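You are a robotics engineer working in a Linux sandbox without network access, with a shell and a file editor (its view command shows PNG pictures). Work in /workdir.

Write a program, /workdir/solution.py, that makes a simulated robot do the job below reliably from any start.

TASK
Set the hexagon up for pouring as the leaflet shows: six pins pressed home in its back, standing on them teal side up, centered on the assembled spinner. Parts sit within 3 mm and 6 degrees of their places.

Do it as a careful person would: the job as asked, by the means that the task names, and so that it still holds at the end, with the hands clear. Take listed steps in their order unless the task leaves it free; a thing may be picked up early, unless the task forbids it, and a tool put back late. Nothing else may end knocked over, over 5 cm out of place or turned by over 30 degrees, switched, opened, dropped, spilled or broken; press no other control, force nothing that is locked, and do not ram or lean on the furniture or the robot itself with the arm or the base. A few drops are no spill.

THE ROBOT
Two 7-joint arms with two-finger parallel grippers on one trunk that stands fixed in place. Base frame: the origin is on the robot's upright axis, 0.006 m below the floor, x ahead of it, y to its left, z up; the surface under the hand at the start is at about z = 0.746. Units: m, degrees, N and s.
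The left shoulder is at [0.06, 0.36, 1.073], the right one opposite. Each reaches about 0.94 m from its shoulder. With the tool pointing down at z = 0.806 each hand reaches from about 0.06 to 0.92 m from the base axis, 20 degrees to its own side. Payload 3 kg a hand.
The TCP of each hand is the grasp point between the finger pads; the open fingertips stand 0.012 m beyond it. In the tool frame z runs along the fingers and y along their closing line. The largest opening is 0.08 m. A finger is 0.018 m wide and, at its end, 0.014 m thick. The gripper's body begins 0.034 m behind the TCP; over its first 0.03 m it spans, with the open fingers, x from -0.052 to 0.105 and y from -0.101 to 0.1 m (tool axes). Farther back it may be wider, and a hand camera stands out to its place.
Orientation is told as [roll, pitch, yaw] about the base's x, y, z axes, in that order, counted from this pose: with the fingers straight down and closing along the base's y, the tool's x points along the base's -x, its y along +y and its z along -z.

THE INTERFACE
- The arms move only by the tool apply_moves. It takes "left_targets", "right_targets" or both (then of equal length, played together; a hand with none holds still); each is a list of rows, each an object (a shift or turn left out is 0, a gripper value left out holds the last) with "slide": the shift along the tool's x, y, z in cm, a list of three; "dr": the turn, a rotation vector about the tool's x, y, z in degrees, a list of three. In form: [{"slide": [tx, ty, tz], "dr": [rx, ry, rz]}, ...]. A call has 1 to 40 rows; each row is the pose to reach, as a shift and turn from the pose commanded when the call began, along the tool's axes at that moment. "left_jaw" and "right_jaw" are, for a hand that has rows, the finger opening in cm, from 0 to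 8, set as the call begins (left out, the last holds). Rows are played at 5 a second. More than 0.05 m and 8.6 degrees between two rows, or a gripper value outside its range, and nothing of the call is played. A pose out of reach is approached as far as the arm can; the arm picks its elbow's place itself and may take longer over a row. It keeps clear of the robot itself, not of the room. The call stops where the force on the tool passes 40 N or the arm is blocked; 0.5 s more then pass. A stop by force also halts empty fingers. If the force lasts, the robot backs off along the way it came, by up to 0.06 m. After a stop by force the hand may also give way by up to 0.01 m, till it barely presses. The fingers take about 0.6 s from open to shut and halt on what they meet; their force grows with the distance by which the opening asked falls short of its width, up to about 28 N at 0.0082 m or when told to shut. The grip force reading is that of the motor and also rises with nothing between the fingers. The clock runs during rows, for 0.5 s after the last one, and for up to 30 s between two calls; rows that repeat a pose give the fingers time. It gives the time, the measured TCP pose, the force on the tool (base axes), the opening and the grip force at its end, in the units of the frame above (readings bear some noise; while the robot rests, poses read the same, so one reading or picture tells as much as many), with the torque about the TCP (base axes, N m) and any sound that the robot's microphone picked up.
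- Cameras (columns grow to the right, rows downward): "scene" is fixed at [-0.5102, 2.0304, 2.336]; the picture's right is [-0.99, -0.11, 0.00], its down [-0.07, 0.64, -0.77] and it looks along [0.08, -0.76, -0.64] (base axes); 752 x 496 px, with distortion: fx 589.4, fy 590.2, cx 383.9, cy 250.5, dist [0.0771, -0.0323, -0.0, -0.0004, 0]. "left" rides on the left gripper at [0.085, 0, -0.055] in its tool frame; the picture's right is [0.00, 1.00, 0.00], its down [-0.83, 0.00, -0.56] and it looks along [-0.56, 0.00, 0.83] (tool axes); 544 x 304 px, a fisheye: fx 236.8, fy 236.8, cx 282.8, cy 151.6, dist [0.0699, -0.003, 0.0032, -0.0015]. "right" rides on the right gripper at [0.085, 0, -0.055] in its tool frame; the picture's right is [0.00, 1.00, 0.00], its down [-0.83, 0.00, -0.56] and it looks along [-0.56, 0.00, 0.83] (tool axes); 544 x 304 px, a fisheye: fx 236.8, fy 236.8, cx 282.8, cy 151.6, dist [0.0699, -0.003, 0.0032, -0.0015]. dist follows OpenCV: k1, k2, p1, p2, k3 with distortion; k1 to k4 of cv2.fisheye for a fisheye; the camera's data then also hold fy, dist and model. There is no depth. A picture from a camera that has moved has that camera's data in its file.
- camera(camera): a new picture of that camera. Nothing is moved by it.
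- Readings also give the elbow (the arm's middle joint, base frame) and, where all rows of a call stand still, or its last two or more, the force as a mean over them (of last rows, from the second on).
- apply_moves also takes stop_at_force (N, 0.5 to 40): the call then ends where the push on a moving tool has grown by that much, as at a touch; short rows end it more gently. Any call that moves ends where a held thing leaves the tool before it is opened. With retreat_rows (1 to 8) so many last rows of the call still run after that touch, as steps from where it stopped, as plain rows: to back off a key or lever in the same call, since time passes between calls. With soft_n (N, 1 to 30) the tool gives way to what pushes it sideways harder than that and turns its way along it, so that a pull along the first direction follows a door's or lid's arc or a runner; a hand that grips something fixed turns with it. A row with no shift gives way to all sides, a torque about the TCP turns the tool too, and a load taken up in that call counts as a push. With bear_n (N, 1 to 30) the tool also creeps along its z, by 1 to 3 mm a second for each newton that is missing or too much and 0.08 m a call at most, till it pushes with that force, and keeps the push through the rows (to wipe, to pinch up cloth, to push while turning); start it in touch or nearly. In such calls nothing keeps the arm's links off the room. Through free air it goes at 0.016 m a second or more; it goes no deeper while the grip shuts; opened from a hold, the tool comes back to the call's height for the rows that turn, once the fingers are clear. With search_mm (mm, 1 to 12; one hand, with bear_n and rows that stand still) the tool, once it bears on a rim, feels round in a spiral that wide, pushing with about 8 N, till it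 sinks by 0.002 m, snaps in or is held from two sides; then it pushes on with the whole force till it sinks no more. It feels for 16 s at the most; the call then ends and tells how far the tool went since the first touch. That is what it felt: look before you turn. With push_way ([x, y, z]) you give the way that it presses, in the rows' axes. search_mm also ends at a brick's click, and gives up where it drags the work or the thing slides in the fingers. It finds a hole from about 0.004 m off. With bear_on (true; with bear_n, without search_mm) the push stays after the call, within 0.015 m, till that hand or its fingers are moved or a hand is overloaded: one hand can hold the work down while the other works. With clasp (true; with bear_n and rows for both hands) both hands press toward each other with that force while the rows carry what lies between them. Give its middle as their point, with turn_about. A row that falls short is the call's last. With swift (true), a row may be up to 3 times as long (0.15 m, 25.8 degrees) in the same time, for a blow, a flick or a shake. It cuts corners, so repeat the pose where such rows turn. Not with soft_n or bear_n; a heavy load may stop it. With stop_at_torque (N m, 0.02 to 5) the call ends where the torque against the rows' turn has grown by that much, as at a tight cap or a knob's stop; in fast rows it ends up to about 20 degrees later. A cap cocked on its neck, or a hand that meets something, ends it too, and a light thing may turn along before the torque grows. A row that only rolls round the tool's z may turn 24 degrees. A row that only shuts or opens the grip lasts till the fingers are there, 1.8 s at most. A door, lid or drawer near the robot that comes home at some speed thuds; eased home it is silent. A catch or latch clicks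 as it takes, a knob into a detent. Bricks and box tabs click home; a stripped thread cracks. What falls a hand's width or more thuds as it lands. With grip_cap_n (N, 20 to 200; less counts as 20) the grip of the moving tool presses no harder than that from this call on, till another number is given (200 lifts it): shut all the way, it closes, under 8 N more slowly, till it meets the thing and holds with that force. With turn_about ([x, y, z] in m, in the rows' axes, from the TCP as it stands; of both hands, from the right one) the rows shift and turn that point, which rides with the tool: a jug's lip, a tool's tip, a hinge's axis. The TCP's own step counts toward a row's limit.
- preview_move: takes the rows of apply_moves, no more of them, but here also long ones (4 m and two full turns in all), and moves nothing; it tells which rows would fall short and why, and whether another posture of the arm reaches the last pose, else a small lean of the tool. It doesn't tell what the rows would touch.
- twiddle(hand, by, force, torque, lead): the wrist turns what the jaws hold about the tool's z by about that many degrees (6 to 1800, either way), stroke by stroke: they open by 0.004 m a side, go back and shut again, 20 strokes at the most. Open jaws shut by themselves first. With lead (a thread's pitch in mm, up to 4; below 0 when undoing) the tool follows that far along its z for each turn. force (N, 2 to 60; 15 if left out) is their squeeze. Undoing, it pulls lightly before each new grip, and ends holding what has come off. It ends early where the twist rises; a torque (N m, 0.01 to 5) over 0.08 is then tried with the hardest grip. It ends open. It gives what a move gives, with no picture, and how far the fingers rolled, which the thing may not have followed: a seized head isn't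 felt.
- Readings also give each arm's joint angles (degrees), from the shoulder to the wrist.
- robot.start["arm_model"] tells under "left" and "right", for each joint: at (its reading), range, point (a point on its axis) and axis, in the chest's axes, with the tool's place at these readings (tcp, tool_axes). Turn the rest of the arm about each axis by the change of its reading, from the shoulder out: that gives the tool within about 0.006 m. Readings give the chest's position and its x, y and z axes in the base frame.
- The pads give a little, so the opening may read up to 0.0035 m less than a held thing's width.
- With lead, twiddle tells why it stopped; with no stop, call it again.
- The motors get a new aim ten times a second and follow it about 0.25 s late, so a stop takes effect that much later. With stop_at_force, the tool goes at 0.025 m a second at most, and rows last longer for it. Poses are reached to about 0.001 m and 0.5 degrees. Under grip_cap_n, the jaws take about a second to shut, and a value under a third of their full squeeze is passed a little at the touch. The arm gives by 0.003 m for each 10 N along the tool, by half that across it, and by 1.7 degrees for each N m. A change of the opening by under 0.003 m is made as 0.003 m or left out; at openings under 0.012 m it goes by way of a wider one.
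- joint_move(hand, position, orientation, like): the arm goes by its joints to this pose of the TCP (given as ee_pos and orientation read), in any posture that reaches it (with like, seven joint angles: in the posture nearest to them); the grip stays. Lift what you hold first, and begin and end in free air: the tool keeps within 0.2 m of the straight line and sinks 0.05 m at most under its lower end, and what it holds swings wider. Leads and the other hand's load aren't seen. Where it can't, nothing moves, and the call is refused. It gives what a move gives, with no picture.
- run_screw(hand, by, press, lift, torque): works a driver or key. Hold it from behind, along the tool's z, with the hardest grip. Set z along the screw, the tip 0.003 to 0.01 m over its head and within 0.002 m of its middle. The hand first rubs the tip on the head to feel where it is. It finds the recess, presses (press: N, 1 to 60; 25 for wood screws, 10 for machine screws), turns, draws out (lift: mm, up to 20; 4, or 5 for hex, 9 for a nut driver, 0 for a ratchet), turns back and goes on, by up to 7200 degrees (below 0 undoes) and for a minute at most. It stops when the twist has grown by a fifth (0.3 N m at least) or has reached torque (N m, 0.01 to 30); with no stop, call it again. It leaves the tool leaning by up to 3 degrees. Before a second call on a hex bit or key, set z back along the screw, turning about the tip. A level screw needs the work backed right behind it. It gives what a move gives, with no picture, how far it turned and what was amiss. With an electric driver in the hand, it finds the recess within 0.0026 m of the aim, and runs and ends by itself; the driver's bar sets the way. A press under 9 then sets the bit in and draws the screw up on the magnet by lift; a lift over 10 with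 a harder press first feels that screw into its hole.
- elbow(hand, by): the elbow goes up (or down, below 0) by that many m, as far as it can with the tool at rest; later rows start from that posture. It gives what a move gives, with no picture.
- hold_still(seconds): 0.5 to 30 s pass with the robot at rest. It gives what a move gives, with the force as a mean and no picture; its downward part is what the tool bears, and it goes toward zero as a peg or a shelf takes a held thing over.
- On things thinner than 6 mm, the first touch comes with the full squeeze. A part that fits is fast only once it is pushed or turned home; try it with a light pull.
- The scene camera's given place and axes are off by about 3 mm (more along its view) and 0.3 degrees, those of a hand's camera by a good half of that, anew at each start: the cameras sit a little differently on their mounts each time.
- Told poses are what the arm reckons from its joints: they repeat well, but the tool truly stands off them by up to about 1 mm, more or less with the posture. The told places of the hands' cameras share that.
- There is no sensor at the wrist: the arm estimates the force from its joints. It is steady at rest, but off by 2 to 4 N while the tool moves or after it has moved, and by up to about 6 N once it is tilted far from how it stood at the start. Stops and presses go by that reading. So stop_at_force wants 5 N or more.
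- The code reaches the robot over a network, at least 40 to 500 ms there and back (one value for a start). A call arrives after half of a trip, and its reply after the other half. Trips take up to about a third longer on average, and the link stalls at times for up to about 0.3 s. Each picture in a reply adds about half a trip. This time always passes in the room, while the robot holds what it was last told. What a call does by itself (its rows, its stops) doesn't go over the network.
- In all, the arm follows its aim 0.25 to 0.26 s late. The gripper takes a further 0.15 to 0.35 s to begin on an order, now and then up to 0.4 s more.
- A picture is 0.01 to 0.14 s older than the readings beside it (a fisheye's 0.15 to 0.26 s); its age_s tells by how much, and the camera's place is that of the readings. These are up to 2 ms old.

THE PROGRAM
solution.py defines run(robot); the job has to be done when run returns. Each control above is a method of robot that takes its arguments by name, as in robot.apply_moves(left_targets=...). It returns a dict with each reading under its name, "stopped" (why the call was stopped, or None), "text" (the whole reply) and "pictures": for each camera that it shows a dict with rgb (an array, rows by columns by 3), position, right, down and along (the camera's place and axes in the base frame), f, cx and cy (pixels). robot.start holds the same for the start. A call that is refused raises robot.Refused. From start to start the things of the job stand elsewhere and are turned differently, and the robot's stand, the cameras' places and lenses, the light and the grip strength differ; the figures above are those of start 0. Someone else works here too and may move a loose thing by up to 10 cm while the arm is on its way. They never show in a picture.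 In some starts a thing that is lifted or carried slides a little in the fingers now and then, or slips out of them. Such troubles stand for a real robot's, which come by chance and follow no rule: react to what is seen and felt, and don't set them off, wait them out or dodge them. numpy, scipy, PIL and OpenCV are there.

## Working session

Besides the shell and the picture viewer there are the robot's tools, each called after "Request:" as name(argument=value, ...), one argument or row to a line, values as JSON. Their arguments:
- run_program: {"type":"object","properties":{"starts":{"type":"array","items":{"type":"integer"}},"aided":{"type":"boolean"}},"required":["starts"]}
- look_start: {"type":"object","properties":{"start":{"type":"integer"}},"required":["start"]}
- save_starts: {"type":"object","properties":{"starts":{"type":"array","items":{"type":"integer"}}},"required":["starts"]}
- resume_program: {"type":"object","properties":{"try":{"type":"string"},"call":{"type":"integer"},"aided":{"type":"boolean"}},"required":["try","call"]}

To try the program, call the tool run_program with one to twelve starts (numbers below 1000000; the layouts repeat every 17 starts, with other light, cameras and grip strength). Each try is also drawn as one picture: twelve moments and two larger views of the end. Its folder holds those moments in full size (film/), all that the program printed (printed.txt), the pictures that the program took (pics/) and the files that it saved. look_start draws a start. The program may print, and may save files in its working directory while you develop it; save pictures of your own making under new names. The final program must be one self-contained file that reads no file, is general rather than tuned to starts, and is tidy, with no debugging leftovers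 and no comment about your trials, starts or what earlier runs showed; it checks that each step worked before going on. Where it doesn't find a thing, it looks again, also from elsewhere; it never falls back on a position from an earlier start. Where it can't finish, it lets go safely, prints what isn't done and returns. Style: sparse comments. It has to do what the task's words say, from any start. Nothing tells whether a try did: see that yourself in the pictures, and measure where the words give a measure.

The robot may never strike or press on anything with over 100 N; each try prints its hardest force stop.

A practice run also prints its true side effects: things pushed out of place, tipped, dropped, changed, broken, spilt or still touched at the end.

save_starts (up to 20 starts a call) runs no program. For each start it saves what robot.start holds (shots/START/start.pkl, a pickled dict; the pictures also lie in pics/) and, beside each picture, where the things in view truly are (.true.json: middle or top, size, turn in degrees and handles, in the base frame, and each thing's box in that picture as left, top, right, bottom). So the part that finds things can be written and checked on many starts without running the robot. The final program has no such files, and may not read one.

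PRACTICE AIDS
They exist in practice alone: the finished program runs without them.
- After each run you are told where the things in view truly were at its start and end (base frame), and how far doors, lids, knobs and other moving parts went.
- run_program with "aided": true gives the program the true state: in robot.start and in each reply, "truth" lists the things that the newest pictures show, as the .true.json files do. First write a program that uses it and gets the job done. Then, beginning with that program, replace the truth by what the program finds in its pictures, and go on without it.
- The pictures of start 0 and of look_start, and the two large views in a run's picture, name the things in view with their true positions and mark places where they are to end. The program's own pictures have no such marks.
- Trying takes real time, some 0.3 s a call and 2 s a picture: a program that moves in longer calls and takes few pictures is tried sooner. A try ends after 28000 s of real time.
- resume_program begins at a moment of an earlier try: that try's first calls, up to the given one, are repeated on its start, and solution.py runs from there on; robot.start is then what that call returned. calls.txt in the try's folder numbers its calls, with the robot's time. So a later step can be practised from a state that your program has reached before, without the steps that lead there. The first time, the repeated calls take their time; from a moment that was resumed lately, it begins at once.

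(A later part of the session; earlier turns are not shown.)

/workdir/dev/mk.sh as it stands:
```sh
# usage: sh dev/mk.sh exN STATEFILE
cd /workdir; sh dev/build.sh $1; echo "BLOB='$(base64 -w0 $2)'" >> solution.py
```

```bash
cd /workdir && cat src/f_pins.py
```

```text
# ---------------------------------------------------------------- getting the pins

TIPS = 12 * MM
GRIP_DEPTH = 14.5


def yaws_of(hand, p, step=30):
    """Turns about the upright, from the middle of the wrist's range outward."""
    offsets = np.array(sorted(range(-150, 151, step), key=abs))
    return bearing(p - SHOULDER[hand]) - 45 * SIDE[hand] + offsets, np.abs(offsets)


def pin_views(bench, hand, c):
    """Two close pictures of a pin, from where nothing hides it."""
    def eyes(yaw):
        p, R = eye(c, 0.13, yaw, 12)
        return [(p + d * R[:, 1], R) for d in (0.04, -0.04)]

    def openness(yaw):
        sight = [c + t * (p + R @ CAMERA_AT - c) for p, R in eyes(yaw) for t in np.arange(0.06, 0.5, 0.04)]
        strain = max(apart(p, eased(hand, p, R)) for p, R in eyes(yaw))
        return min(bench.clearance(np.array(sight), 0, ["pins"]), 8) - 300 * strain

    yaws = bearing(c - SHOULDER[hand]) + SIDE[hand] * vec(0, -45, 45, -90, 90, -135)
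    return [bench.look_from(hand, *pose, jaw=0.05) for pose in eyes(max(yaws, key=openness))]


def over_rack(bench, c, margin=5):
    off = np.abs(bench.parts["board"].local(c) - RACK_AT)
    return off[0] < RACK_HALF[0] and off[1] < margin


def hole_under(bench, c):
    gaps = np.linalg.norm((bench.parts["hexagon"].local(c) - HOLE_PLACES)[:, :2], axis=1)
    return gaps.argmin() if gaps.min() < 5 else None


def as_it_rests(bench, pin):
    """Rounds a measured pin to the way that pins stand or lie, where it is close to that."""
    mm, ground = MM * pin.scale, bench.ground(pin.c)
    c, n = pin.c + 0.8 * MM * UP, pin.n
    if tilt_of(n) < 30 and (over_rack(bench, c) or hole_under(bench, c) is not None):
        n = -n * np.sign(n[2])
    if tilt_of(n) < 12 and abs(c[2] - ground - 8 * mm) < 3 * mm:
        c, n = at_height(c, ground + 8 * mm), UP * np.sign(n[2])
    elif tilt_of(n) > 81 and abs(c[2] - ground - 6.8 * mm) < 4.5 * mm:
        c, n = at_height(c, ground + 6.8 * mm), at_height(n, 0)
    return Pin(c, n, pin.scale, pin.miss)


def examine(bench, hand, near):
    """Measures the pins round a place; returns the one at that place, if there is one."""
    views = pin_views(bench, hand, near)
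    bench.pins = [pin for pin in bench.pins if apart(pin.c, near) > 0.055]
    bench.note_spots(views, 0.15, near)
    spots = sorted((pin for pin in bench.pins if apart(pin.c, near) <= 0.055), key=lambda pin: apart(pin.c, near))
    bench.pins = [pin for pin in bench.pins if pin not in spots]
    for spot in spots or [Pin(near, UP, bench.scale)]:
        pin = find_pin(views, spot.c, bench.scale)
        if pin is None or pin.miss > 0.3 or abs(pin.c[2] - bench.top - 0.025) > 0.04:
            if apart(spot.c, near) > 0.02:
                bench.pins.append(spot)
            continue
        pin, hole = as_it_rests(bench, pin), hole_under(bench, pin.c)
        if hole is not None and pin.n[2] < -0.9:
            bench.filled[hole] = True
        elif all(norm(pin.c - known.c) > 0.008 for known in bench.pins):
            bench.pins.append(pin)
    close = [pin for pin in bench.pins if pin.miss is not None and apart(pin.c, near) < 0.035]
    return min(close, key=lambda pin: apart(pin.c, near), default=None)


def in_tool(pin, pose, squared=True):
    """The pin in a tool's frame; jaws that shut on it square it between them."""
    p, R = pose
    flat = vec(1, not squared, 1)
    return Pin((pin.c - p) @ R * flat, pin.n @ R * flat, pin.scale)


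def in_room(pin, pose):
    p, R = pose
    return Pin(p + R @ pin.c, R @ pin.n, pin.scale)


def needle_grip(bench, pin):
    """Where the left hand can pinch the needle of a pin that lies or stands on its head."""
    if pin.n[2] > 0.9:
        yaws, costs = yaws_of("left", pin.c)
        poses = [(pin.at(HEAD + 1) + TIPS * UP, down(yaw)) for yaw in yaws]
        return bench.best_pose("left", poses, 0.012, [pin], 0.003 * costs)[0]
    if abs(pin.n[2]) > 0.2:
        return None
    R = axes(-UP, pin.n)
    p = at_height(pin.at(HEAD) + 10.5 * MM * R[:, 0], pin.at(HEAD + 4)[2] - 6.8 * MM * pin.scale + TIPS + 1.6 * MM)
    return bench.best_pose("left", [(p, R)], 0.012, [pin])[0]


def body_grip(bench, hand, pin):
    """The best way to take a pin by its head: (pose, opening), or None.

    The needle would stick in a pad, so a grip on the head's two ends stays beside it.
    """
    z = max(bench.ground(pin.c) + 1.6 * MM, pin.c[2] - 5.2 * MM) + TIPS
    grips = []
    for spin in range(0, 360, 15):
        R = down(bearing(pin.n) + spin)
        along = abs(pin.n @ R[:, 1])
        if along > 0.55 and spin % 180 != 90:
            continue
        shifts = vec(11.8, -11.8) if along > 0.55 else vec(0, 3, -3, 6, -6)
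        opening = np.ptp(pin.extremes()[:-1] @ R[:, 1]) + 5 * MM
        costs = 3 * along * abs(pin.n @ R[:, 0]) + 0.18 * np.abs(shifts) + 0.002 * abs(wrist_turn(hand, pin.c, R))
        poses = [(at_height(pin.c + d * MM * R[:, 0], z), R) for d in shifts]
        pose, score = bench.best_pose(hand, poses, opening, [pin], costs)
        grips += [(score, pose, opening)] * (pose is not None)
    return max(grips, key=lambda grip: grip[0])[1:] if grips else None


def lay_out(bench, hand, pin, grip):
    """Carries a pin to an open place and lays it so that the left hand can get at its needle."""
    (p, R), opening = grip
    bench.pick(hand, (p, R), opening, (0.005, 0.022))
    bench.pins.remove(pin)
    spot = bench.open_spot()
    rise = max(bench.top + 0.8 * MM - pin.extremes()[:, 2].min(), bench.top + 1.6 * MM + TIPS - p[2])
    spins = [turn(UP, a) for a in range(0, 360, 15)]
    poses = [(at_height(spot, pin.c[2] + rise) + S @ (p - pin.c), S @ R) for S in spins]
    costs = [0.02 * max(60.0, abs(wrist_turn("left", spot, down(bearing(-S @ pin.n))))) + 0.003 * angle_between(S, spins[0])
             for S in spins]
    pose = bench.best_pose(hand, poses, opening, costs=np.array(costs))[0]
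    if pose is None:
        raise Trouble("there is no room to lay a pin")
    bench.step_by(hand, 0.03 * UP, step=0.015, rest=0)
    bench.put_down(hand, pose, under=0.01)
    bench.expect_pin(spot)


def square_up(bench, hand, pin):
    """Pushes a pin that the fingers can't get round from its open side, until it lies along what blocks it."""
    c = at_height(pin.c, bench.ground(pin.c) + TIPS + 2 * MM)
    ways = heading(np.arange(0, 360, 10))
    poses = [(c + 15.6 * MM * way + 4 * MM * UP, axes(-UP, side * way)) for way in ways for side in (1, -1)]
    pose = bench.best_pose(hand, poses, 0, [pin], 0.005 * wrist_turns(hand, poses), enough=20)[0]
    if pose:
        p = at_height(pose[0], c[2])
        start = p + 0.013 * unit(p - c)
        bench.fly(hand, start + 0.025 * UP, pose[1], jaw=0, under=0)
        if bench.lower(hand, start) < 3 * MM:
            bench.lower(hand, p)
        bench.go(hand, [(start + 0.025 * UP, pose[1])], step=0.01, rest=0)


def hand_over(bench, held):
    """The right hand takes the head of the pin that the left one holds by its needle."""
    rig = bench.rig
    lean = (90 + np.degrees(np.arctan2(-held.n[2], held.n[0]))) / 2
    giving, R = rpy(0, -lean, -90), rpy(0, -lean, 90)
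    spot = bench.open_spot()
    for height in np.arange(0.06, 0.2, 0.01):
        c = spot + height * UP
        poses = [(c - giving @ held.c, giving)] + [(c + R @ vec(0, y, -0.04), R) for y in (0.035, -0.035)]
        if bench.hand_clearance(poses + [(c, R)], 0.06).min() > 45:
            break
    bench.fly("left", at_height(spot, rig.aim["left"][0][2]), down(-90), under=0.005, rest=0)
    bench.fly("left", *poses[0], under=0.005, rest=2)
    pin = in_room(held, rig.pose("left"))
    bench.fly("right", c - 0.13 * R[:, 2], R, 0.06, rest=0)
    views = []
    for pose in poses[1:]:
        bench.go("right", [pose], rest=2)
        views.append(rig.look("right"))
    for _ in range(2):
        patches = [Patch(view, pin.c) for view in views]
        if not all(patch.shows_pin for patch in patches):
            raise Trouble("the pin is not in the left hand")
        pin = refine_pin(patches, pin, [3 * MM] * 3 + [0.1] * 2)
    log("handover", np.round((pin.c - c) @ R / MM, 1), np.round(pin.n @ R, 2), round(pin.miss, 2))
    if pin.miss > 0.4 or norm(pin.c - c) > 0.01 or pin.n @ R[:, 2] < 0.9:
        raise Trouble("the pin sits badly in the left hand")
    if pin.n @ R[:, 2] < np.cos(np.radians(7)):
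        R = axes(pin.n, R[:, 0])
    p = pin.c + R[:, 2] * ((GRIP_DEPTH - HEAD / 2) * MM * pin.scale - TIPS)
    bench.go_exactly("right", p - 0.022 * R[:, 2], R, jaw=0.024, rest=2)
    bench.step_by("right", 0.022 * R[:, 2], step=0.006)
    back = spot + UP * 0.024, down(yaws_of("right", spot)[0][0])
    if not 0.008 < bench.shut("right", lambda: bench.put_down("right", back)) < 0.016:
        bench.release("right", 0.024)
        raise Trouble("the right hand missed the pin's head")
    bench.release("left", 0.012)
    bench.step_by("left", 0.01 * R[:, 2] - 0.06 * giving[:, 2], step=0.025, rest=0)
    bench.park("left")
    return in_tool(Pin(pin.c, R[:, 2], pin.scale), (p, R))


def hands_for(bench, c):
    hands = HANDS[::-1] if over_rack(bench, c, 10) else HANDS
    return [hand for hand in hands if span(hand, c, DOWNWARD) < 0.68] or [nearer_hand(c)]


def secure_pins(bench):
    """Takes pins away from the board's edge, where the least jolt would roll them off."""
    board = bench.parts["board"]
    for c in sorted((pin.c for pin in bench.pins), key=lambda c: abs(inside_board(board, c) - 5)):
        hand = hands_for(bench, c)[0]
        pin = examine(bench, hand, c) if abs(inside_board(board, c) - 5) < 11 else None
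        if pin: log("brink", inside_board(board, c), inside_board(board, pin.c))
        on_edge = pin and pin.c[2] > bench.top + 4 * MM and min(inside_board(board, pin.at(a)) for a in (2, 15)) < 6
        grip = on_edge and body_grip(bench, hand, pin)
        if grip:
            lay_out(bench, hand, pin, grip)


def fetch_pin(bench):
    """Works on the next loose pin; returns how it sits in the right hand once it is there, needle outward."""
    near = bench.pins[0].c
    hands = hands_for(bench, near)
    for hand in hands:
        pin = examine(bench, hand, near)
        log("examined", hand, near, None if pin is None else (pin.c, pin.n, round(pin.miss, 2)))
        if pin is None:
            return None
        near = pin.c
        if pin.n[2] < -0.9:
            yaws, costs = yaws_of("right", near)
            poses = [(pin.at(GRIP_DEPTH) - TIPS * pin.n, axes(pin.n, -heading(yaw))) for yaw in yaws]
            pose = bench.best_pose("right", [(p + MM * UP, R) for p, R in poses], 0.022, [pin], 0.003 * costs)[0]
            if hand == "right" and pose:
                bench.pick(hand, pose, 0.022, (0.008, 0.016), depth=0.02)
                bench.pins.remove(pin)
                bench.step_by(hand, -0.03 * pin.n, step=0.01, rest=0)
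                return in_tool(pin, pose)
            continue
        pose = needle_grip(bench, pin)
        if pose and hand == "left":
            bench.pick(hand, pose, 0.012, (-0.004, 0.003))
            bench.pins.remove(pin)
            bench.step_by(hand, 0.03 * UP, step=0.015, rest=0)
            return hand_over(bench, in_tool(pin, pose))
        grip = None if pose and hand != hands[-1] else body_grip(bench, hand, pin)
        if grip:
            return lay_out(bench, hand, pin, grip)
    bench.pins.remove(pin)
    bench.pins.append(pin)
    if pin.n[2] > -0.9:
        square_up(bench, hand, pin)
    return None


def look_for_pins(bench):
    """Looks over the board and the table round it from close above."""
    board, shift = bench.parts["board"], 35.0 * (0, 1, -1)[bench.surveys % 3]
    bench.surveys += 1
    for u, v in ((360, -130), (360, 80), (130, 80), (130, -130), (-100, -130), (-100, 80), (-330, -40)):
        c = board.at([u + shift, v, 0])
        bench.note_spots(bench.look_at(nearer_hand(c), c, 0.26, (shift,), 8))


# ---------------------------------------------------------------- setting the pins

def pressing_pose(bench, hole):
    yaws, costs = yaws_of("right", hole)
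    poses = [(hole + UP * (TIPS + 2 * MM), down(yaw)) for yaw in yaws]
    return bench.best_pose("right", poses, 0.022, ["hexagon", "pins"], 0.02 * costs, enough=15)[0]


def usable_holes(bench, panel):
    """The holes that have the board under them and that the right hand gets at."""
    holes = panel.at(HOLE_PLACES)
    inside = inside_board(bench.parts["board"], holes)
    return [i for i in range(6) if inside[i] > 5 and pressing_pose(bench, holes[i]) is not None]


def bar_grips(panel):
    """Poses that pinch one of the frame's bars from above."""
    return [(panel.at(way * (APOTHEM + RECESS) / 2 - 8.5 * UP) + TIPS * panel.R[:, 2],
             axes(-panel.R[:, 2], panel.R @ np.cross(way, side * UP))) for way in BAR_WAYS for side in (1, -1)]


def pin_grips(panel):
    """Poses that take the hexagon by a seated pin. A pinch on its soft frame would squeeze the pins out."""
    return [(panel.at(hole + (HEAD - GRIP_DEPTH) * UP) + TIPS * panel.R[:, 2], panel.R @ axes(-UP, np.cross(hole, side * UP)))
            for hole in HOLE_PLACES for side in (1, -1)]


BY_BAR = dict(opening=0.038, widths=(0.01, 0.029), squeeze=0.011)
BY_PIN = dict(opening=0.024, widths=(0.008, 0.016), depth=0.02)


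def hexagon_places(bench, wanted, least):
    """Free places for the hexagon, those first where most of the wanted holes are usable."""
    panel, board, foot = (bench.parts[name] for name in ("hexagon", "board", "foot"))
    outline = np.vstack([polygon(hexagon(a), 6, 0)[0] for a in (APOTHEM, 60, 35, 12)]) - (THICK - 3) * UP
    places = board.at(np.mgrid[-370:371:10, -110:111:10, THICK:THICK + 1].reshape(3, -1).T)
    crowding = (0.225 - np.linalg.norm((places - foot.p)[:, :2], axis=1)).clip(0)
    options = []
    for spin in range(-180, 180, 15):
        R = turn(UP, bearing(panel.R[:, 0]) + spin)
        holes, body = (places[:, None] + points @ R.T * MM * bench.scale for points in (HOLE_PLACES, outline))
        backed = inside_board(board, holes) > 10
        near = np.linalg.norm((holes - SHOULDER["right"])[..., :2], axis=2) < 0.76
        count = (backed & near)[:, wanted].sum(1)
        costs = np.linalg.norm(places - panel.p, axis=1) + 3 * crowding + 3e-4 * abs(spin) - 0.03 * backed.sum(1) - count
        good = np.flatnonzero(count >= least)
        good = good[bench.clearance(body[good], 0, ["hexagon"]) > 6]
        options += [(costs[i], Part(panel.shape, places[i], R, bench.scale)) for i in good]
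    return [goal for _, goal in sorted(options, key=lambda option: option[0])]


def shift_hexagon(bench, wanted):
    """Moves the hexagon if that makes all wanted holes usable, or if none is; tells whether it did."""
    def usable(place):
        return len(set(wanted) & set(usable_holes(bench, place)))

    panel = bench.parts["hexagon"]
    if usable(panel) == len(wanted):
        return False
    least = len(wanted) if usable(panel) else 1
    grips_of, hold = (pin_grips, BY_PIN) if any(bench.filled) else (bar_grips, BY_BAR)
    offered = np.repeat(bench.filled, 2) | (hold is BY_BAR)
    for goal in hexagon_places(bench, wanted, least)[:300]:
        grips = [(start, end) for start, end, there in zip(grips_of(panel), grips_of(goal), offered) if there]
        scores = [min(bench.best_pose("right", [pose], hold["opening"], ["hexagon"], enough=10)[1] for pose in pair)
                  - 0.005 * wrist_turns("right", pair).max() for pair in grips]
        if max(scores) > -np.inf and usable(goal) >= least:
            start, end = grips[int(np.argmax(scores))]
            log("shift", panel.p, goal.p, round(angle_between(panel.R, goal.R)), usable(panel), usable(goal), wanted)
            bench.pick("right", start, name="hexagon", **hold)
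            way = [(p + height * UP, R) for (p, R), height in ((start, 0.05), (end, 0.05), (end, 0.012))]
            bench.go("right", way, step=0.015, about=panel.in_tool(start).p)
            bench.parts["hexagon"] = goal
            bench.put_down("right", end)
            return True
    return False


def standing_pins(views, panel):
    """For each hole, the pin that the pictures show in it, or None."""
    pins = []
    for hole in HOLE_PLACES:
        pin = Pin(panel.at(hole + UP * HEAD / 2), -panel.R[:, 2], panel.scale)
        patches = [patch for patch in (Patch(view, pin.c) for view in views) if patch.shows_pin]
        pin = refine_pin(patches, pin, [1.5 * MM] * 3 + [0.1] * 2) if len(patches) > 1 else None
        if pin: log("  hole", np.round(panel.local(pin.c) - hole, 1), round(tilt_of(pin.n), 1), round(pin.miss, 2))
        upright = pin and pin.miss < 0.5 and tilt_of(pin.n) < 25 and apart(panel.local(pin.c), hole) < 4
        pins.append(pin if upright else None)
    return pins


def check_hexagon(bench):
    panel, views = bench.refind("hexagon", "right")
    pins = standing_pins(views, panel)
    bench.filled = [pin is not None for pin in pins]
    return pins


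def push(bench, p):
    """Presses the right hand down toward p, harder step by step, until a pin snaps in or the push is firm."""
    rig = bench.rig
    for depth in np.arange(0, 14, 1.5) * MM:
        stopped = rig.move("right", p - depth * UP, step=0.002)
        proud = rig.pose("right")[0][2] - p[2]
        if stopped or rig.heard("snap") or rig.force("right")[2] > 29 or proud + depth > 12.5 * MM:
            break
    log("   push", round(depth / MM, 1), round(proud / MM, 1), rig.force("right"), rig.heard("snap"))
    return proud


def insert(bench, held):
    rig = bench.rig
    for _ in range(4):
        panel = bench.parts["hexagon"]
        empty = [i for i in usable_holes(bench, panel) if not bench.filled[i]]
        if not empty:
            raise Trouble("no empty hole can be got at")
        hole = panel.at(HOLE_PLACES[empty[0]])
        R = pressing_pose(bench, hole)[1] @ axes(held.n, vec(1, 0, 0)).T
        bench.fly("right", hole - R @ held.at(HEAD + NEEDLE) + 0.02 * UP, R, under=0.015, rest=2)
        view = rig.look("right")
        expected = in_room(held, view.tool)
        patch = Patch(view, expected.c, 20 * MM)
        if not patch.shows_pin or rig.opening("right") < 0.007:
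            raise Trouble("the pin is not in the right hand")
        pin, seen = refine_pin([patch], expected, [MM, MM, 3 * MM, 0.2, 0.2]), panel.fitted([view], (4, 3, 2, 2))
        log("hover", np.round((pin.c - expected.c) @ R / MM, 1), np.round(pin.n @ R, 2), round(pin.miss, 2), "hex", np.round((seen.at(HOLE_PLACES[empty[0]]) - hole) / MM, 1), round(seen.share, 2))
        if seen.share < 0.55 or apart(seen.p, panel.p) > 0.008:
            check_hexagon(bench)
            continue
        if norm(pin.c - expected.c) > 2.5 * MM or pin.n @ expected.n < np.cos(np.radians(10)):
            held = in_tool(pin, view.tool, squared=False)
            continue
        bench.parts["hexagon"], hole = seen, seen.at(HOLE_PLACES[empty[0]])
        hover = hole - R @ held.at(HEAD + NEEDLE) + 0.003 * UP
        home = hover - (3 + NEEDLE * bench.scale) * MM * UP
        bench.go_exactly("right", hover, R, step=0.008)
        short = bench.lower("right", home + 3 * MM * UP)
        log("short", round(short / MM, 1), rig.force("right"))
        if short < 7 * MM and push(bench, home) < 5 * MM:
            bench.filled[empty[0]] = True
            rig.move("right", at_height(rig.pose("right")[0], max(rig.pose("right")[0][2], home[2])), step=0.005)
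            bench.release("right", 0.024)
            bench.step_by("right", 0.03 * UP, step=0.015, rest=0)
            return
        bench.go("right", [(hover + 0.017 * UP, R)], step=0.008)
        check_hexagon(bench)
    raise Trouble("the pin did not go into its hole")


def press_home(bench):
    """Presses on the pins' heads with shut fingertips, the proudest first, until all six have snapped in."""
    pins = check_hexagon(bench)
    for i in sorted((i for i in usable_holes(bench, bench.parts["hexagon"]) if pins[i]), key=lambda i: -pins[i].c[2]):
        if bench.rig.snaps >= 6:
            break
        head = bench.parts["hexagon"].at(HOLE_PLACES[i] + HEAD * UP)
        pose = pressing_pose(bench, head - HEAD * MM * UP)
        if pose is None:
            raise Trouble("a pin can't be got at to press it")
        bench.fly("right", head + (TIPS + 0.02) * UP, pose[1], jaw=0, under=0, rest=0)
        bench.go_exactly("right", head + (TIPS + 0.007) * UP, pose[1], step=0.01)
        bench.lower("right", head + (TIPS - 0.004) * UP)
        log("touch", i, round((bench.rig.pose("right")[0][2] - TIPS - head[2]) / MM, 1), bench.rig.force("right"))
        proud = push(bench, head + (TIPS - 0.004) * UP)
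        log("pressed", i, round(proud / MM, 1), bench.rig.force("right"), "snap" in bench.rig.reply["text"])
        bench.go("right", [(head + (TIPS + 0.02) * UP, pose[1])], step=0.012, rest=0)


def set_pins(bench):
    if not any(bench.filled):
        secure_pins(bench)
    check_hexagon(bench)
    for _ in range(30):
        unsure = list(range(6)) * (bench.rig.snaps < 6)
        if shift_hexagon(bench, [i for i in range(6) if not bench.filled[i]] or unsure):
            check_hexagon(bench)
        elif all(bench.filled):
            bench.pins = []
            if unsure:
                press_home(bench)
            if all(check_hexagon(bench)):
                bench.rig.snaps = 6
                return
        elif not bench.pins:
            look_for_pins(bench)
        else:
            held = fetch_pin(bench)
            if held:
                insert(bench, held)
    raise Trouble("not all six pins are home")
```

```bash
cd /workdir && cat src/g_spinner.py src/h_stand.py src/i_run.py
```

```text
# ---------------------------------------------------------------- the spinner

SEAT = {"disc": 47.2, "platter": 52.0}
LOOSELY = dict(rise=4, tilt=4)


def above_seat(bench, name, part):
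    return (part.p[2] - bench.top) / MM - SEAT[name] * bench.scale


def knob_grips(disc):
    return [(disc.at((KNOB - 1.5) * UP), disc.R @ rpy(0, pitch, yaw), 0.1 * abs(pitch))
            for pitch in (0, -20, 20) for yaw in range(0, 360, 20)]


def rim_grips(platter):
    """Pinches across the rim, leaning by about as much as the platter sags in them."""
    grips = []
    for lean, bite, cost in ((9, 8.0, 0), (0, 6.5, 6)):
        for out in heading(np.arange(0, 360, 15)):
            along = turn(np.cross(UP, out), lean) @ -UP
            c = platter.at(out * (PLATTER_R - PLATTER_WALL / 2 - 0.5) + UP * PLATTER_RIM + along * bite)
            for side in (1, -1):
                R = platter.R @ axes(along, side * np.cross(UP, out))
                grips.append((c - TIPS * R[:, 2], R, cost))
    return grips


def placing(held, R, c):
    """The pose, turned like R, in which a held part lies level with its middle at c."""
    R = levelling(R @ held.R[:, 2]) @ R
    return c - R @ held.p, R


def plan_transfer(bench, name, hands, grips, opening, target):
    """The hand, its grip and its turn at the target that have the most room, with little turning in between."""
    part, best = bench.parts[name], (-np.inf, None)
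    spins = vec(0, 30, -30, 60, -60, 90, -90)
    for hand in hands:
        for p, R, cost in grips:
            first = bench.best_pose(hand, [(p, R)], opening, [name], enough=15)[1]
            first -= cost + 0.02 * abs(wrist_turn(hand, p, R)) + 10 * apart(p, SHOULDER[hand])
            if first + 15 > best[0]:
                poses = [placing(part.in_tool((p, R)), turn(UP, a) @ R, target) for a in spins]
                costs = [0.03 * abs(a) + 0.02 * abs(wrist_turn(hand, *pose)) + 10 * apart(pose[0], SHOULDER[hand])
                         for a, pose in zip(spins, poses)]
                end, second = bench.best_pose(hand, poses, opening, [name, "foot", "disc"], np.array(costs), enough=15)
                if first + second > best[0]:
                    best = first + second, (hand, (p, R), end[1])
    if best[1] is None:
        raise Trouble(f"the {name} can't be got at")
    return best[1]


def look_at_held(bench, hand, held):
    """Measures how a part sits in the hand, where it may have sagged or slid; returns it in the room as well."""
    view = bench.rig.look(hand)
    expected, (p, R) = held.in_room(view.tool), view.tool
    best = expected.fitted([view], (8, 6, 4, 3, 2), **LOOSELY)
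    for S in [turn(axis, sign * a) for a in (2.5, 6, 10, 15) for axis in R.T for sign in (1, -1)]:
        if best.share > 0.75:
            break
        best = max(best, expected.turned(S, p).fitted([view], (8, 6, 4, 3, 2), **LOOSELY), key=lambda part: part.share)
    log("in hand", np.round((best.p - expected.p) / MM, 1), round(tilt_of(best.R[:, 2]), 1), round(best.share, 2), bench.rig.opening(hand))
    if best.share < 0.5 or not bench.holds(hand):
        raise Trouble("the part is no longer held properly")
    return best.in_tool(view.tool), best


def seat(bench, name, hand, held, R, target):
    """Lines a held part up over its post and lowers it, a little to one side or another if it does not go on."""
    over = target + 0.023 * UP
    for offset in [ORIGIN, *heading(vec(0, 180, 60, 240, 120, 300)) * 1.2 * MM, ORIGIN]:
        for _ in range(4):
            bench.go_exactly(hand, *placing(held, R, over + offset), step=0.01, about=held.p, rest=2)
            held, part = look_at_held(bench, hand, held)
            if norm(part.p - over - offset) < 1.5 * MM and tilt_of(part.R[:, 2]) < 1.2:
                break
        p, R = placing(held, R, target + offset)
        bench.go_exactly(hand, p + 0.021 * UP, R, step=0.005)
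        bench.lower(hand, p + 0.009 * UP, force=6)
        held, part = look_at_held(bench, hand, held)
        log("entered?", offset / MM, np.round((part.p - target) / MM, 1), round(tilt_of(part.R[:, 2]), 1))
        if above_seat(bench, name, part) < 14:
            bench.lower(hand, p, force=6)
            return held
    raise Trouble(f"the {name} does not go on")


def press_hub(bench, name, hand):
    """Presses a part that sticks on its post down, with a fingertip on either side of the knob."""
    part = bench.parts[name]
    yaws, costs = yaws_of(hand, part.p)
    poses = [(part.p + TIPS * UP, down(yaw)) for yaw in yaws]
    pose = bench.best_pose(hand, poses, 0.04, [name, "disc", "foot"], 0.02 * costs, enough=15)[0]
    if pose is None:
        raise Trouble(f"the {name} can't be pressed down")
    bench.fly(hand, pose[0] + 0.025 * UP, pose[1], 0.04, under=0)
    bench.lower(hand, pose[0] - (above_seat(bench, name, part) + 2) * MM * UP, force=10)
    bench.step_by(hand, 0.05 * UP, step=0.015, rest=0)
    bench.parts[name] = part.turned(levelling(part.R[:, 2]), part.p)
    bench.parts[name].p[2] = bench.top + SEAT[name] * MM * bench.scale


def mount(bench, name, base, grips_of, opening, widths):
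    """Sets the disc on the foot's spindle, or the platter on the disc's knob."""
    def plan(hands):
        target = at_height(bench.parts[base].p, bench.top + SEAT[name] * MM * bench.scale)
        return target, *plan_transfer(bench, name, hands, grips_of(bench.parts[name]), opening, target)

    pressed = False
    for _ in range(6):
        part = bench.parts[name]
        on_post = apart(part.p, bench.parts[base].p) < 0.02
        hand = nearer_hand(part.p) if on_post else plan(HANDS)[1]
        part = bench.refind(name, hand, slant=14 * on_post, **LOOSELY if on_post or name == "platter" else {})[0]
        high, tilt = above_seat(bench, name, part), tilt_of(part.R[:, 2])
        log("seated?", name, round(high, 1), round(tilt, 1), np.round((part.p - bench.parts[base].p) / MM, 1))
        if abs(high) < 2 and tilt < 2.5:
            for under in (bench.parts[base], bench.parts["foot"]):
                under.p = at_height(part.p, under.p[2])
            return
        if apart(part.p, bench.parts[base].p) < 0.02 and 0 < high < 14 and tilt < 8 and not pressed:
            press_hub(bench, name, hand)
            pressed = True
            continue
        if apart(part.p, bench.parts[base].p) > (TIERS[name][0][0] + 30) * MM:
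            bench.refind(base, hand, slant=0)
        target, hand, grip, R = plan([hand])
        bench.pick(hand, grip, opening, widths, name=name)
        held = part.in_tool(bench.rig.pose(hand))
        height = target[2] + 0.03
        bench.step_by(hand, UP * max(height - part.p[2], 0.02), step=0.008, rest=2)
        held, part = look_at_held(bench, hand, held)
        stops = [(bench.rig.aim[hand][1], part.p), (R, target)]
        bench.go(hand, [placing(held, Q, at_height(c, height)) for Q, c in stops], step=0.015, about=held.p, rest=0)
        held = seat(bench, name, hand, held, R, target)
        bench.parts[name] = held.in_room(bench.rig.pose(hand))
        bench.release(hand, opening)
        bench.step_by(hand, -0.03 * bench.rig.aim[hand][1][:, 2], step=0.015, rest=0)
    raise Trouble(f"the {name} is not seated")


def mount_disc(bench):
    mount(bench, "disc", "foot", knob_grips, 0.046, (0.02, 0.03))


def mount_platter(bench):
    mount(bench, "platter", "disc", rim_grips, 0.014, (0.0015, 0.009))


# ---------------------------------------------------------------- standing the hexagon up

ACROSS, AHEAD = vec(0, -1, 0), vec(1, 0, 0)
HANDOVER_LEAN = 55
BITE, FINGER = 0.014, 0.014


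def roll(bench, hand, x):
    """Rolls a hand that lies level until its x points that way, with the camera passing over the top."""
    p, R = bench.rig.aim[hand]
    side = np.cross(R[:, 2], UP)
    by = np.degrees(np.arctan2(x @ side, x[2]) - np.arctan2(R[:, 0] @ side, R[2, 0]))
    bench.follow(hand, [(p, turn(R[:, 2], a) @ R) for a in np.linspace(0, by, int(abs(by) / 6) + 2)[1:]])


def face_eyes(hand, c):
    p, R = eye(c, 0.21, 55 * SIDE[hand], 0)
    return [(p + d * R[:, 1], R) for d in (-0.03, 0.03)]


def midair(bench, hand):
    """Where a hand can hold the hexagon out to the other one, with open table under it."""
    def worth(c):
        helping = face_eyes(other(hand), c) + [(c + 0.083 * way, DOWNWARD)]
        stretch = max(span(hand, c - 0.083 * way, axes(way, UP)), *(span(other(hand), *pose) for pose in helping))
        return min(apart(c, platter.p), 0.26) + MM * board.local(c)[1] - 10 * max(stretch, 0.66) + 10 * min(c @ way, 0)

    board, platter, way = bench.parts["board"], bench.parts["platter"], SIDE[hand] * ACROSS
    places = board.at(np.mgrid[-300:361:15, -60:61:15, 0:1].reshape(3, -1).T) + 0.19 * UP
    return max(places, key=worth)


def out_from_under(bench, panel):
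    """How far the hexagon has to go sideways before it can rise past the platter."""
    platter = bench.parts["platter"]
    corners = panel.at(hexagon(APOTHEM))
    under = min(corners, key=lambda corner: apart(corner, platter.p))[2] < platter.p[2] - 0.005
    return under * unit(at_height(panel.p - platter.p, 0)) * max(0.0, 0.216 * bench.scale - apart(panel.p, platter.p))


def lift_hexagon(bench):
    """The right hand lifts the hexagon; returns it in the tool's frame."""
    panel = bench.refind("hexagon", "right", **LOOSELY if bench.setbacks else {})[0]
    grips = pin_grips(panel)[::2]
    costs = 0.02 * wrist_turns("right", grips) + [10 * apart(p, SHOULDER["right"]) - 100 * p[2] for p, _ in grips]
    grip = bench.best_pose("right", grips, BY_PIN["opening"], ["hexagon"], costs, enough=8)[0]
    if grip is None:
        raise Trouble("the hexagon can't be got at")
    bench.pick("right", grip, name="hexagon", **BY_PIN)
    held, out = panel.in_tool(bench.rig.pose("right")), out_from_under(bench, panel)
    bench.go("right", [(grip[0] + d, grip[1]) for d in (0.006 * UP, 0.006 * UP + out, 0.09 * UP + out)], step=0.012, rest=0)
    return held


def turn_over(bench, held):
    """The left hand takes the edge of the hexagon, which hangs from the right one; returns its face in that hand."""
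    rig, mm = bench.rig, MM * bench.scale
    middle, lean = midair(bench, "left"), turn(ACROSS, HANDOVER_LEAN)
    inside, level = held.at(-THICK / 2 * UP), axes(-UP, ACROSS)
    bench.go("right", [(middle - R @ inside, R) for R in (level, lean @ level)], step=0.02, about=inside, rest=2)
    bench.fly("left", middle - 0.16 * ACROSS, axes(ACROSS, UP), 0.05, rest=0)
    roll(bench, "left", lean @ AHEAD)
    back = look_at_held(bench, "right", held)[1]
    way = max(BAR_WAYS @ back.R.T, key=lambda side: side @ ACROSS)
    log("hanging", np.round((back.at(-THICK / 2 * UP) - middle) / MM, 1), np.round(way @ lean, 3), np.round(back.R[:, 2] @ lean, 3))
    REC.tr("panel"), log(back.at(-THICK / 2 * UP))
    p, R = back.at(-THICK / 2 * UP) - way * (APOTHEM * mm - BITE + TIPS), axes(way, np.cross(back.R[:, 2], way))
    if norm(back.p - middle) > 0.035 or R[:, 0] @ lean @ AHEAD < 0.94:
        raise Trouble("the hexagon hangs askew")
    bench.go_exactly("left", p - 0.025 * way, R, step=0.02)
    if not bench.holds("right") or bench.lower("left", p) > 3 * MM:
        raise Trouble("the left hand can't get at the hexagon's edge")
    face = Part(SHAPES["face"], back.at(-THICK * UP), back.R @ np.diag([1, -1, -1]), bench.scale).in_tool(rig.pose("left"))
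    if not 0.007 < bench.shut("left", lambda: set_down(bench, "left", face), squeeze=0.004) < 0.02 or rig.snaps < 6:
        bench.release("left", 0.05)
        raise Trouble("the left hand did not get the hexagon's edge")
    snap("both")
    bench.release("right", BY_PIN["opening"])
    del bench.parts["hexagon"]
    p, R = rig.aim["right"]
    bench.step_by("right", -0.03 * R[:, 2], step=0.01, rest=0)
    bench.go("right", [(p + 0.12 * ACROSS - 0.08 * R[:, 2], R), (middle + 0.22 * ACROSS + 0.14 * UP, down(0))], rest=0)
    bench.park("right")
    roll(bench, "left", -AHEAD)
    snap("rolled")
    return face


def measure_face(bench, hand, face):
    """Looks with the other hand at how the hexagon sits in this one."""
    expected, views = face.in_room(bench.rig.pose(hand)), []
    for pose in face_eyes(other(hand), expected.p):
        bench.go(other(hand), [(eased(other(hand), *pose), pose[1])], jaw=0.08, rest=2)
        views.append(bench.rig.look(other(hand)))
    bench.work_with(hand)
    guesses = [expected, Plan(views, expected.p[2]).search(expected.shape, bench.scale)]
    seen = max((guess.fitted(views, (10, 7, 5, 3, 2), rise=5, tilt=5) for guess in guesses), key=lambda part: part.share)
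    log("face in hand", np.round((seen.p - expected.p) / MM, 1), np.round(seen.R[:, 2], 3), round(wrap(bearing(seen.R[:, 0]), 60), 1), round(seen.share, 2))
    REC.tr("panel"), log(seen.at(-THICK / 2 * UP))
    if seen.share < 0.55 or not bench.holds(hand):
        raise Trouble("the hexagon is not in the hand")
    return seen.in_tool(bench.rig.pose(hand))


def setting_down(bench, face, way):
    """The hand's poses: with the far pins on the platter, with the near edge on its lower finger, and clear."""
    platter, mm = bench.parts["platter"], MM * bench.scale
    axis = np.cross(UP, way)
    p, R = placing(face, axes(way, axis * face.R[1, 2]), platter.p + (THICK + STILT) * mm * UP)
    stood = face.in_room((p, R))
    pivot = platter.p + way * (((stood.at(HOLE_PLACES) - platter.p) @ way).max() + 5.8 * mm)
    near = face.R @ BAR_WAYS[(BAR_WAYS @ face.R[2]).argmin()]
    edge = (APOTHEM * mm + near @ face.p) / near[2]
    contact = vec(0, -0.025 * np.sign(R[2, 1]), edge)
    S, steep = turn(axis, 15), turn(axis, 45) @ R
    drop = (TIPS - edge + FINGER) * np.sqrt(0.5) + 1.5 * MM - STILT * mm
    q = at_height(p + edge * R[:, 2] - 5 * MM * way, platter.p[2] + STILT * mm + max(drop, 0)) - steep @ contact
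    return [(pivot + S @ (p - pivot), S @ R), (q, steep), (q - (max(drop, 0) + 1.5 * MM) * way, steep)], contact


def set_down(bench, hand, face):
    """The gripper is too wide to lay the hexagon level: it tips it on to its far pins, then lets it slide off a finger."""
    rig, platter = bench.rig, bench.parts["platter"]

    def room(plan):
        gap = bench.hand_clearance(plan[0], 0.05, ["platter", "disc", "foot", "face"]).min()
        return min(gap, 10) + 100 * all(in_reach(hand, *pose) for pose in plan[0])

    ways = heading(bearing(platter.p - SHOULDER[hand]) - SIDE[hand] * vec(50, 35, 65, 20, 80))
    ((p, R), tipped, clear), contact = max((setting_down(bench, face, way) for way in ways), key=room)
    bench.work_with(hand)
    if face.in_room(rig.aim[hand]).R[2, 2] < 0.9 and abs(rig.aim[hand][1][2, 2]) < 0.3:
        roll(bench, hand, -AHEAD)
    bench.go(hand, [(p + 0.06 * UP, R)], step=0.02, rest=0)
    bench.go_exactly(hand, p + 0.012 * UP, R, step=0.01)
    bench.lower(hand, p - 2 * MM * UP)
    bench.parts["face"] = Part(face.shape, platter.p + (THICK + STILT) * MM * bench.scale * UP,
                               face.in_room(placing(face, R, ORIGIN)).R, bench.scale)
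    snap("tilted")
    bench.release(hand, 0.028)
    rig.grip(hand, 0.05)
    snap("50")
    bench.go(hand, [tipped], step=0.005, about=contact)
    snap("tipped")
    bench.go(hand, [clear], step=0.003)
    bench.step_by(hand, -0.04 * clear[1][:, 2], step=0.006, rest=0)
    bench.step_by(hand, 0.06 * UP, rest=0)
    snap("away")


def nudge(bench, face, off, extra):
    """Pushes on one of the hexagon's sides with shut fingertips, to take out most of the offset; returns that side."""
    sides = sorted(BAR_WAYS @ face.R.T, key=lambda side: -side @ off)
    for side in unit(np.array(sides[:2]) * vec(1, 1, 0)):
        p = face.p + side * (APOTHEM * MM * bench.scale + 8.7 * MM)
        poses = [(p, axes(-UP, sign * side)) for sign in (-1, 1)]
        for hand in (nearer_hand(p), other(nearer_hand(p))):
            costs = np.array([0.01 * abs(wrist_turn(hand, *pose)) for pose in poses])
            pose = bench.best_pose(hand, [(q + 0.0055 * side, R) for q, R in poses], 0, ["face"], costs, enough=10)[0]
            if pose:
                bench.work_with(hand)
                bench.fly(hand, pose[0] + 0.025 * UP, pose[1], jaw=0, under=0)
                bench.go_exactly(hand, *pose, step=0.008)
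                bench.lower(hand, p - side * (side @ off + extra))
                bench.step_by(hand, 0.006 * side, step=0.004, rest=0)
                bench.step_by(hand, 0.04 * UP, step=0.02, rest=0)
                face.p = face.p - side * (side @ off)
                return side
    raise Trouble("the hexagon's side can't be got at")


def scooping(face, way, side, pitch, bite):
    """Poses that get the lower of the open fingers under one side and raise it, till the jaws can shut on it."""
    feet = face.at(HOLE_PLACES[HOLE_PLACES @ way < -1] - 5.8 * way - (THICK + STILT) * UP)
    pivot, edge = feet[feet[:, 2].argmin()], face.at(APOTHEM * way - THICK * UP)
    level, inward, along = levelling(face.R[:, 2]), -face.R @ way, face.R @ np.cross(way, UP)
    R = axes(inward, side * along)
    first, last = turn(along, pitch + np.degrees(np.arcsin(inward[2]))) @ R, level @ turn(along, pitch) @ R
    rise, twist = (Rotation.from_matrix(S).as_rotvec() for S in (level @ turn(along, pitch - 11), last @ first.T))
    poses = []
    for t in np.linspace(0, 1, 18) ** 1.5:
        S, Q = Rotation.from_rotvec(t * rise).as_matrix(), Rotation.from_rotvec(t * twist).as_matrix() @ first
        contact = vec(0, -0.04 * side, TIPS - bite - t * (BITE + 3 * MM - bite))
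        poses.append((pivot + S @ (edge + MM * inward - pivot) - Q @ contact, Q))
    return [(poses[0][0] - (bite + 6 * MM) * inward, first)] + poses


def scoop(bench, face):
    """Picks up a hexagon that has fallen teal side up; returns the hand and the face in it."""
    options = []
    for hand, way, side, pitch, bite in product(HANDS, BAR_WAYS, (1, -1), (52, 60), (7 * MM, 12 * MM)):
        poses = scooping(face, way, side, pitch, bite)
        p, R = poses[1]
        beyond = bench.parts["board"].local(face.at(-140 * way))
        if (face.R @ way)[2] > -0.1 and beyond[1] > -BOARD_HALF[1] and in_reach(hand, p, R):
            room = min(bench.best_pose(hand, [pose], 0.08, ["face"])[1] for pose in poses[:2] + poses[6::6])
            ease = 3 * R[:, 2] @ unit(at_height(p - SHOULDER[hand], 0)) - 0.01 * abs(wrist_turn(hand, p, R))
            options.append((room + ease + 0.4 * bite / MM - 0.1 * pitch - 10 * abs(R[2, 0]), hand, way, side, poses))
    score, hand, way, side, poses = max(options, key=lambda option: option[0], default=[-np.inf] * 5)
    if score == -np.inf:
        raise Trouble("the fallen hexagon can't be got at")
    (p, R), (q, Q) = poses[0], poses[-1]
    log("scoop", hand, R[:, 2], R[:, 0], round(score, 1), sum(o[0] > -np.inf for o in options))
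    bench.work_with(hand)
    bench.fly(hand, p + 0.04 * UP, R, 0.08, under=0)
    bench.go_exactly(hand, p + 0.008 * UP, R, step=0.012)
    bench.lower(hand, p)
    bench.lower(hand, poses[1][0])
    snap("under")
    bench.follow(hand, poses[2:] + poses[-1:])
    snap("raised")
    turned = axes(vec(0, side, 0), -UP) @ axes(UP, way).T
    held = Part(face.shape, vec(0, side * THICK / 2, APOTHEM) * MM * bench.scale + (TIPS - BITE) * UP, turned, bench.scale)
    bench.rig.grip(hand, 0.04)
    if not 0.007 < bench.shut(hand, lambda: set_down(bench, hand, held), squeeze=0.004) < 0.02:
        bench.release(hand, 0.08)
        raise Trouble("the fingers did not get the hexagon's edge")
    snap("shut")
    R = axes(SIDE[hand] * ACROSS, side * SIDE[hand] * AHEAD)
    middle = midair(bench, hand)
    high = at_height(q + Q @ held.p, middle[2])
    bench.go(hand, [(high - Q @ held.p, Q), (middle - R @ held.p, R)], step=0.015, about=held.p, rest=2)
    return hand, held


def centre_hexagon(bench):
    side, extra = ORIGIN, 0.0
    for attempt in range(8):
        platter = bench.parts["platter"]
        face, views = bench.refind("face", nearer_hand(bench.parts["face"].p), slant=0, **LOOSELY)
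        for view in views:
            view.blind |= cv2.dilate(view.teal.astype(np.uint8), np.ones((5, 5), np.uint8)) > 0
        rim = Part(SHAPES["rim"], platter.at(PLATTER_RIM * UP), platter.R, bench.scale).fitted(views, scale=0.004)
        if rim.share < 0.8:
            rim = Plan(views, rim.p[2]).search(rim.shape, bench.scale).fitted(views, scale=0.004)
        if rim.share > 0.7:
            platter.p = at_height(rim.p, platter.p[2])
        off = at_height(face.p - platter.p, 0)
        high = (face.p[2] - platter.p[2]) / MM - (THICK + STILT) * bench.scale
        log("centred?", np.round(off / MM, 1), round(high, 1), round(tilt_of(face.R[:, 2]), 1), round(face.share, 2), "rim", round(rim.share, 2), platter.p)
        REC.tr("panel"), REC.tr("platter")
        level = abs(high) < 3 and tilt_of(face.R[:, 2]) < 2.5
        if norm(off) < (1.2 + 0.1 * attempt) * MM:
            if not level or bench.rig.snaps < 6:
                raise Trouble("the hexagon does not stand level on six fast pins")
            return
        if norm(off) < 0.012 or (level and norm(off) < 0.018):
            extra = np.clip(extra + 0.7 * side @ off, -MM, 2.5 * MM)
            side = nudge(bench, face, off, extra)
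        else:
            hand, held = scoop(bench, face)
            set_down(bench, hand, measure_face(bench, hand, held))
    raise Trouble("the hexagon is not centred")


def find_fallen(bench):
    """Finds a hexagon that has left the hands: by its teal face, or else by the pins in its back."""
    views = bench.overview()
    name, c = "face", bench.teal_middle(views)
    if c is None:
        pins = [c for view in views for c in red_spots(view, bench.top + 0.04) if on_table(bench.parts["board"], c)]
        if not pins:
            raise Trouble("the hexagon is not to be seen")
        name, c = "hexagon", middle_of_most(np.array(pins))
    log("fallen", name, c), REC.tr("panel"), REC.tr("platter")
    bench.parts = {key: part for key, part in bench.parts.items() if key not in ("hexagon", "face")}
    bench.parts[name] = Part(SHAPES[name], c, np.eye(3), bench.scale)
    bench.refind(name, nearer_hand(c), slant=0, **LOOSELY)


def stand_hexagon(bench):
    if bench.setbacks:
        find_fallen(bench)
    if "hexagon" in bench.parts:
        if bench.rig.snaps < 6:
            set_pins(bench)
        if bench.setbacks:
            mount_platter(bench)
        face = turn_over(bench, lift_hexagon(bench))
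        set_down(bench, "left", measure_face(bench, "left", face))
    centre_hexagon(bench)


# ---------------------------------------------------------------- the job

STEPS = {Bench.survey: "finding the parts", set_pins: "pressing the six pins home",
         mount_disc: "setting the disc on the foot", mount_platter: "setting the platter on the disc",
         stand_hexagon: "standing the hexagon on the platter's middle"}


def work(bench, todo):
    while todo and bench.setbacks < 14:
        try:
            todo[0](bench)
            bench.setbacks = 0
            checkpoint(bench, todo[0].__name__)
            todo.pop(0)
        except (Trouble, bench.rig.robot.Refused) as trouble:
            print(f"While {STEPS[todo[0]]}: {trouble}")
            log("TROUBLE", trouble)
            bench.setbacks += 1
            bench.clear_hands()
            checkpoint(bench, f"trouble{REC.n}")


def run(robot):
    bench, todo = Bench(robot), list(STEPS)
    work(bench, todo)
    bench.clear_hands()
    if todo:
        print("Not done: " + "; ".join(STEPS[step] for step in todo))
```

```bash
cd /workdir && cat dev/lib.py dev/build.sh dev/go.sh dev/lg.sh dev/ed.py; ls dev; ls runs | tail -15; nproc; df -h . | tail -1
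```

```text
import sys,pickle,glob,os,time,json
for f in sorted(glob.glob('/workdir/src/*.py')): exec(compile(open(f).read(),f,'exec'))
def records(d):
    f=open(d+'/rec.pkl','rb'); out=[]
    while True:
        try: name,kw,r=pickle.load(f)
        except (EOFError,pickle.UnpicklingError): return out
        if isinstance(r,dict) and r.get('pictures'):
            for p in r['pictures'].values(): p['rgb']=cv2.imdecode(p['rgb'],1)
        out.append((name,kw,r))
def views(d,mount=None):
    out=[]; last=None
    for n,(name,kw,r) in enumerate(records(d)):
        if isinstance(r,dict) and 'left_ee_pos' in r: last=r
        if name=='camera' and kw['camera']!='scene':
            h=kw['camera']; v=View(r['pictures'][h],np.zeros(6) if mount is None else mount[h])
            v.hand=h; v.tool=(vec(*last[h+'_ee_pos']),rpy(*last[h+'_orientation'])); v.opening=last[h+'_opening']; v.truth=r.get('truth',[]); v.n=n
            if 'mask_fingers' in globals(): mask_fingers(v)
            out.append(v)
    return out
def truth(V,name):
    for v in V:
        for t in v.truth:
            if t['name'].endswith(name) and 'centre' in t: return t
def save(f,im): cv2.imwrite(f,np.ascontiguousarray(np.clip(im,0,255).astype(np.uint8)[:,:,::-1]))
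def mont(f,ims,cols):
    ims=[np.dstack([i]*3) if i.ndim==2 else i for i in ims]
    h=max(i.shape[0] for i in ims); w=max(i.shape[1] for i in ims); M=np.zeros((h*(-(-len(ims)//cols)),w*cols,3))
    for k,i in enumerate(ims): M[h*(k//cols):h*(k//cols)+i.shape[0],w*(k%cols):w*(k%cols)+i.shape[1]]=i
    save(f,M)
def crop(v,P,r=30,z=5,im=None):
    uv=v.project(P); a=(np.arange(2*r*z)+.5)/z-r; A,B=np.meshgrid(a+uv[0],a+uv[1])
    return cv2.remap(v.rgb if im is None else im.astype(np.float32),A.astype(np.float32),B.astype(np.float32),cv2.INTER_CUBIC)
np.set_printoptions(suppress=True,linewidth=200,precision=3)
def state(d,tag):
    s=pickle.load(open(f'{d}/state_{tag}.pkl','rb')); s['parts']={n:Part(SHAPES[v[0]],*v[1:]) for n,v in s['parts'].items()}; return s
def draw(v,parts,z=2):
    im=cv2.resize(v.rgb,None,fx=z,fy=z,interpolation=cv2.INTER_CUBIC)
    for P,col in zip(parts,[(255,0,0),(0,255,0),(255,255,0),(255,0,255)]):
        for u in v.project(P.edges()[0] if isinstance(P,Part) else P): cv2.circle(im,tuple(np.round((u+.5)*z-.5).astype(int).tolist()),1,col,-1)
    return im
def log(*a): print(*a)
def offline(d,tag):
    class Rb: start=records(d)[0][2]; Refused=KeyError
    b=Bench(Rb); s=state(d,tag); b.rig.mount=s.pop('mount'); s['pins']=[Pin(*p) for p in s['pins']]; b.__dict__.update(s); return b
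cd /workdir; cat src/*.py dev/rec.py dev/$1.py > solution.py; python3 -m pyflakes solution.py 2>/dev/null; python3 -m py_compile solution.py
# usage: sh dev/go.sh STATEFILE FIRSTSTEP MAXCALLS "PLAN"
sh /workdir/dev/mk.sh ex19 $1; echo "FIRST=$2; MAXCALLS=$3; PLAN=${4:-dict()}" >> /workdir/solution.py
# usage: sh dev/lg.sh RUN [from [to]]
grep -v "^ \|changed by as much\|  hole \[" /workdir/runs/$1/log.txt | awk -v a=${2:-0} -v b=${3:-9999} '{n=substr($1,2)+0; if ($1 !~ /^\[/ || (n>=a && n<=b)) print}' | sed 's/array//g; s/  */ /g' | cut -c1-170
def sub(f,a,b):
    f='/workdir/src/'+f; s=open(f).read(); assert s.count(a)==1,(f,a,s.count(a)); open(f,'w').write(s.replace(a,b))
def between(f,a,b,new):
    f='/workdir/src/'+f; s=open(f).read(); i=s.index(a); j=s.index(b,i) if b else len(s); open(f,'w').write(s[:i]+new+s[j:])
base.py
build.sh
creep.py
drift.py
e1.py
e2.py
e3.py
e4.py
e5.py
e6.py
ed.py
ex1.py
ex10.py
ex11.py
ex12.py
ex13.py
ex14.py
ex15.py
ex16.py
ex17.py
ex18.py
ex19.py
ex2.py
ex20.py
ex3.py
ex4.py
ex5.py
ex6.py
ex7.py
ex8.py
ex9.py
full.py
go.sh
ik.py
jq.py
lay.py
lg.sh
lib.py
lying.pkl
mk.sh
mont.py
mot.py
mounts.pkl
mounts.txt
pics.py
pins.pkl
rec.py
scenes.pkl
show.py
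slips.py
src_bak1
src_bak2
src_bak3
src_bak4
src_old
t1.py
t10.py
t11.py
t2.py
t3.py
t4.py
t5.py
t6.py
t7.py
t8.py
t9.py
t_cal.py
t_cal2.py
tools.py
u1.py
u2.py
u3.py
u4.py
u5.py
u6.py
u7.py
u8.py
u9.py
v1.py
w1.py
w2.py
w3.py
w4.py
w5.py
w6.py
w7.py
w8.py
x1.py
x10.py
x11.py
x12.py
x2.py
x3.py
x4.py
x5.py
x6.py
x7.py
x8.py
x9.py
043_start359
044_start132
045_start132
046_start132
046_start149
046_start61
046_start66
046_start67
046_start68
046_start71
046_start72
046_start73
046_start76
046_start77
046_start82
2
/dev/vda        252G  5.7G   76G   7% /
```

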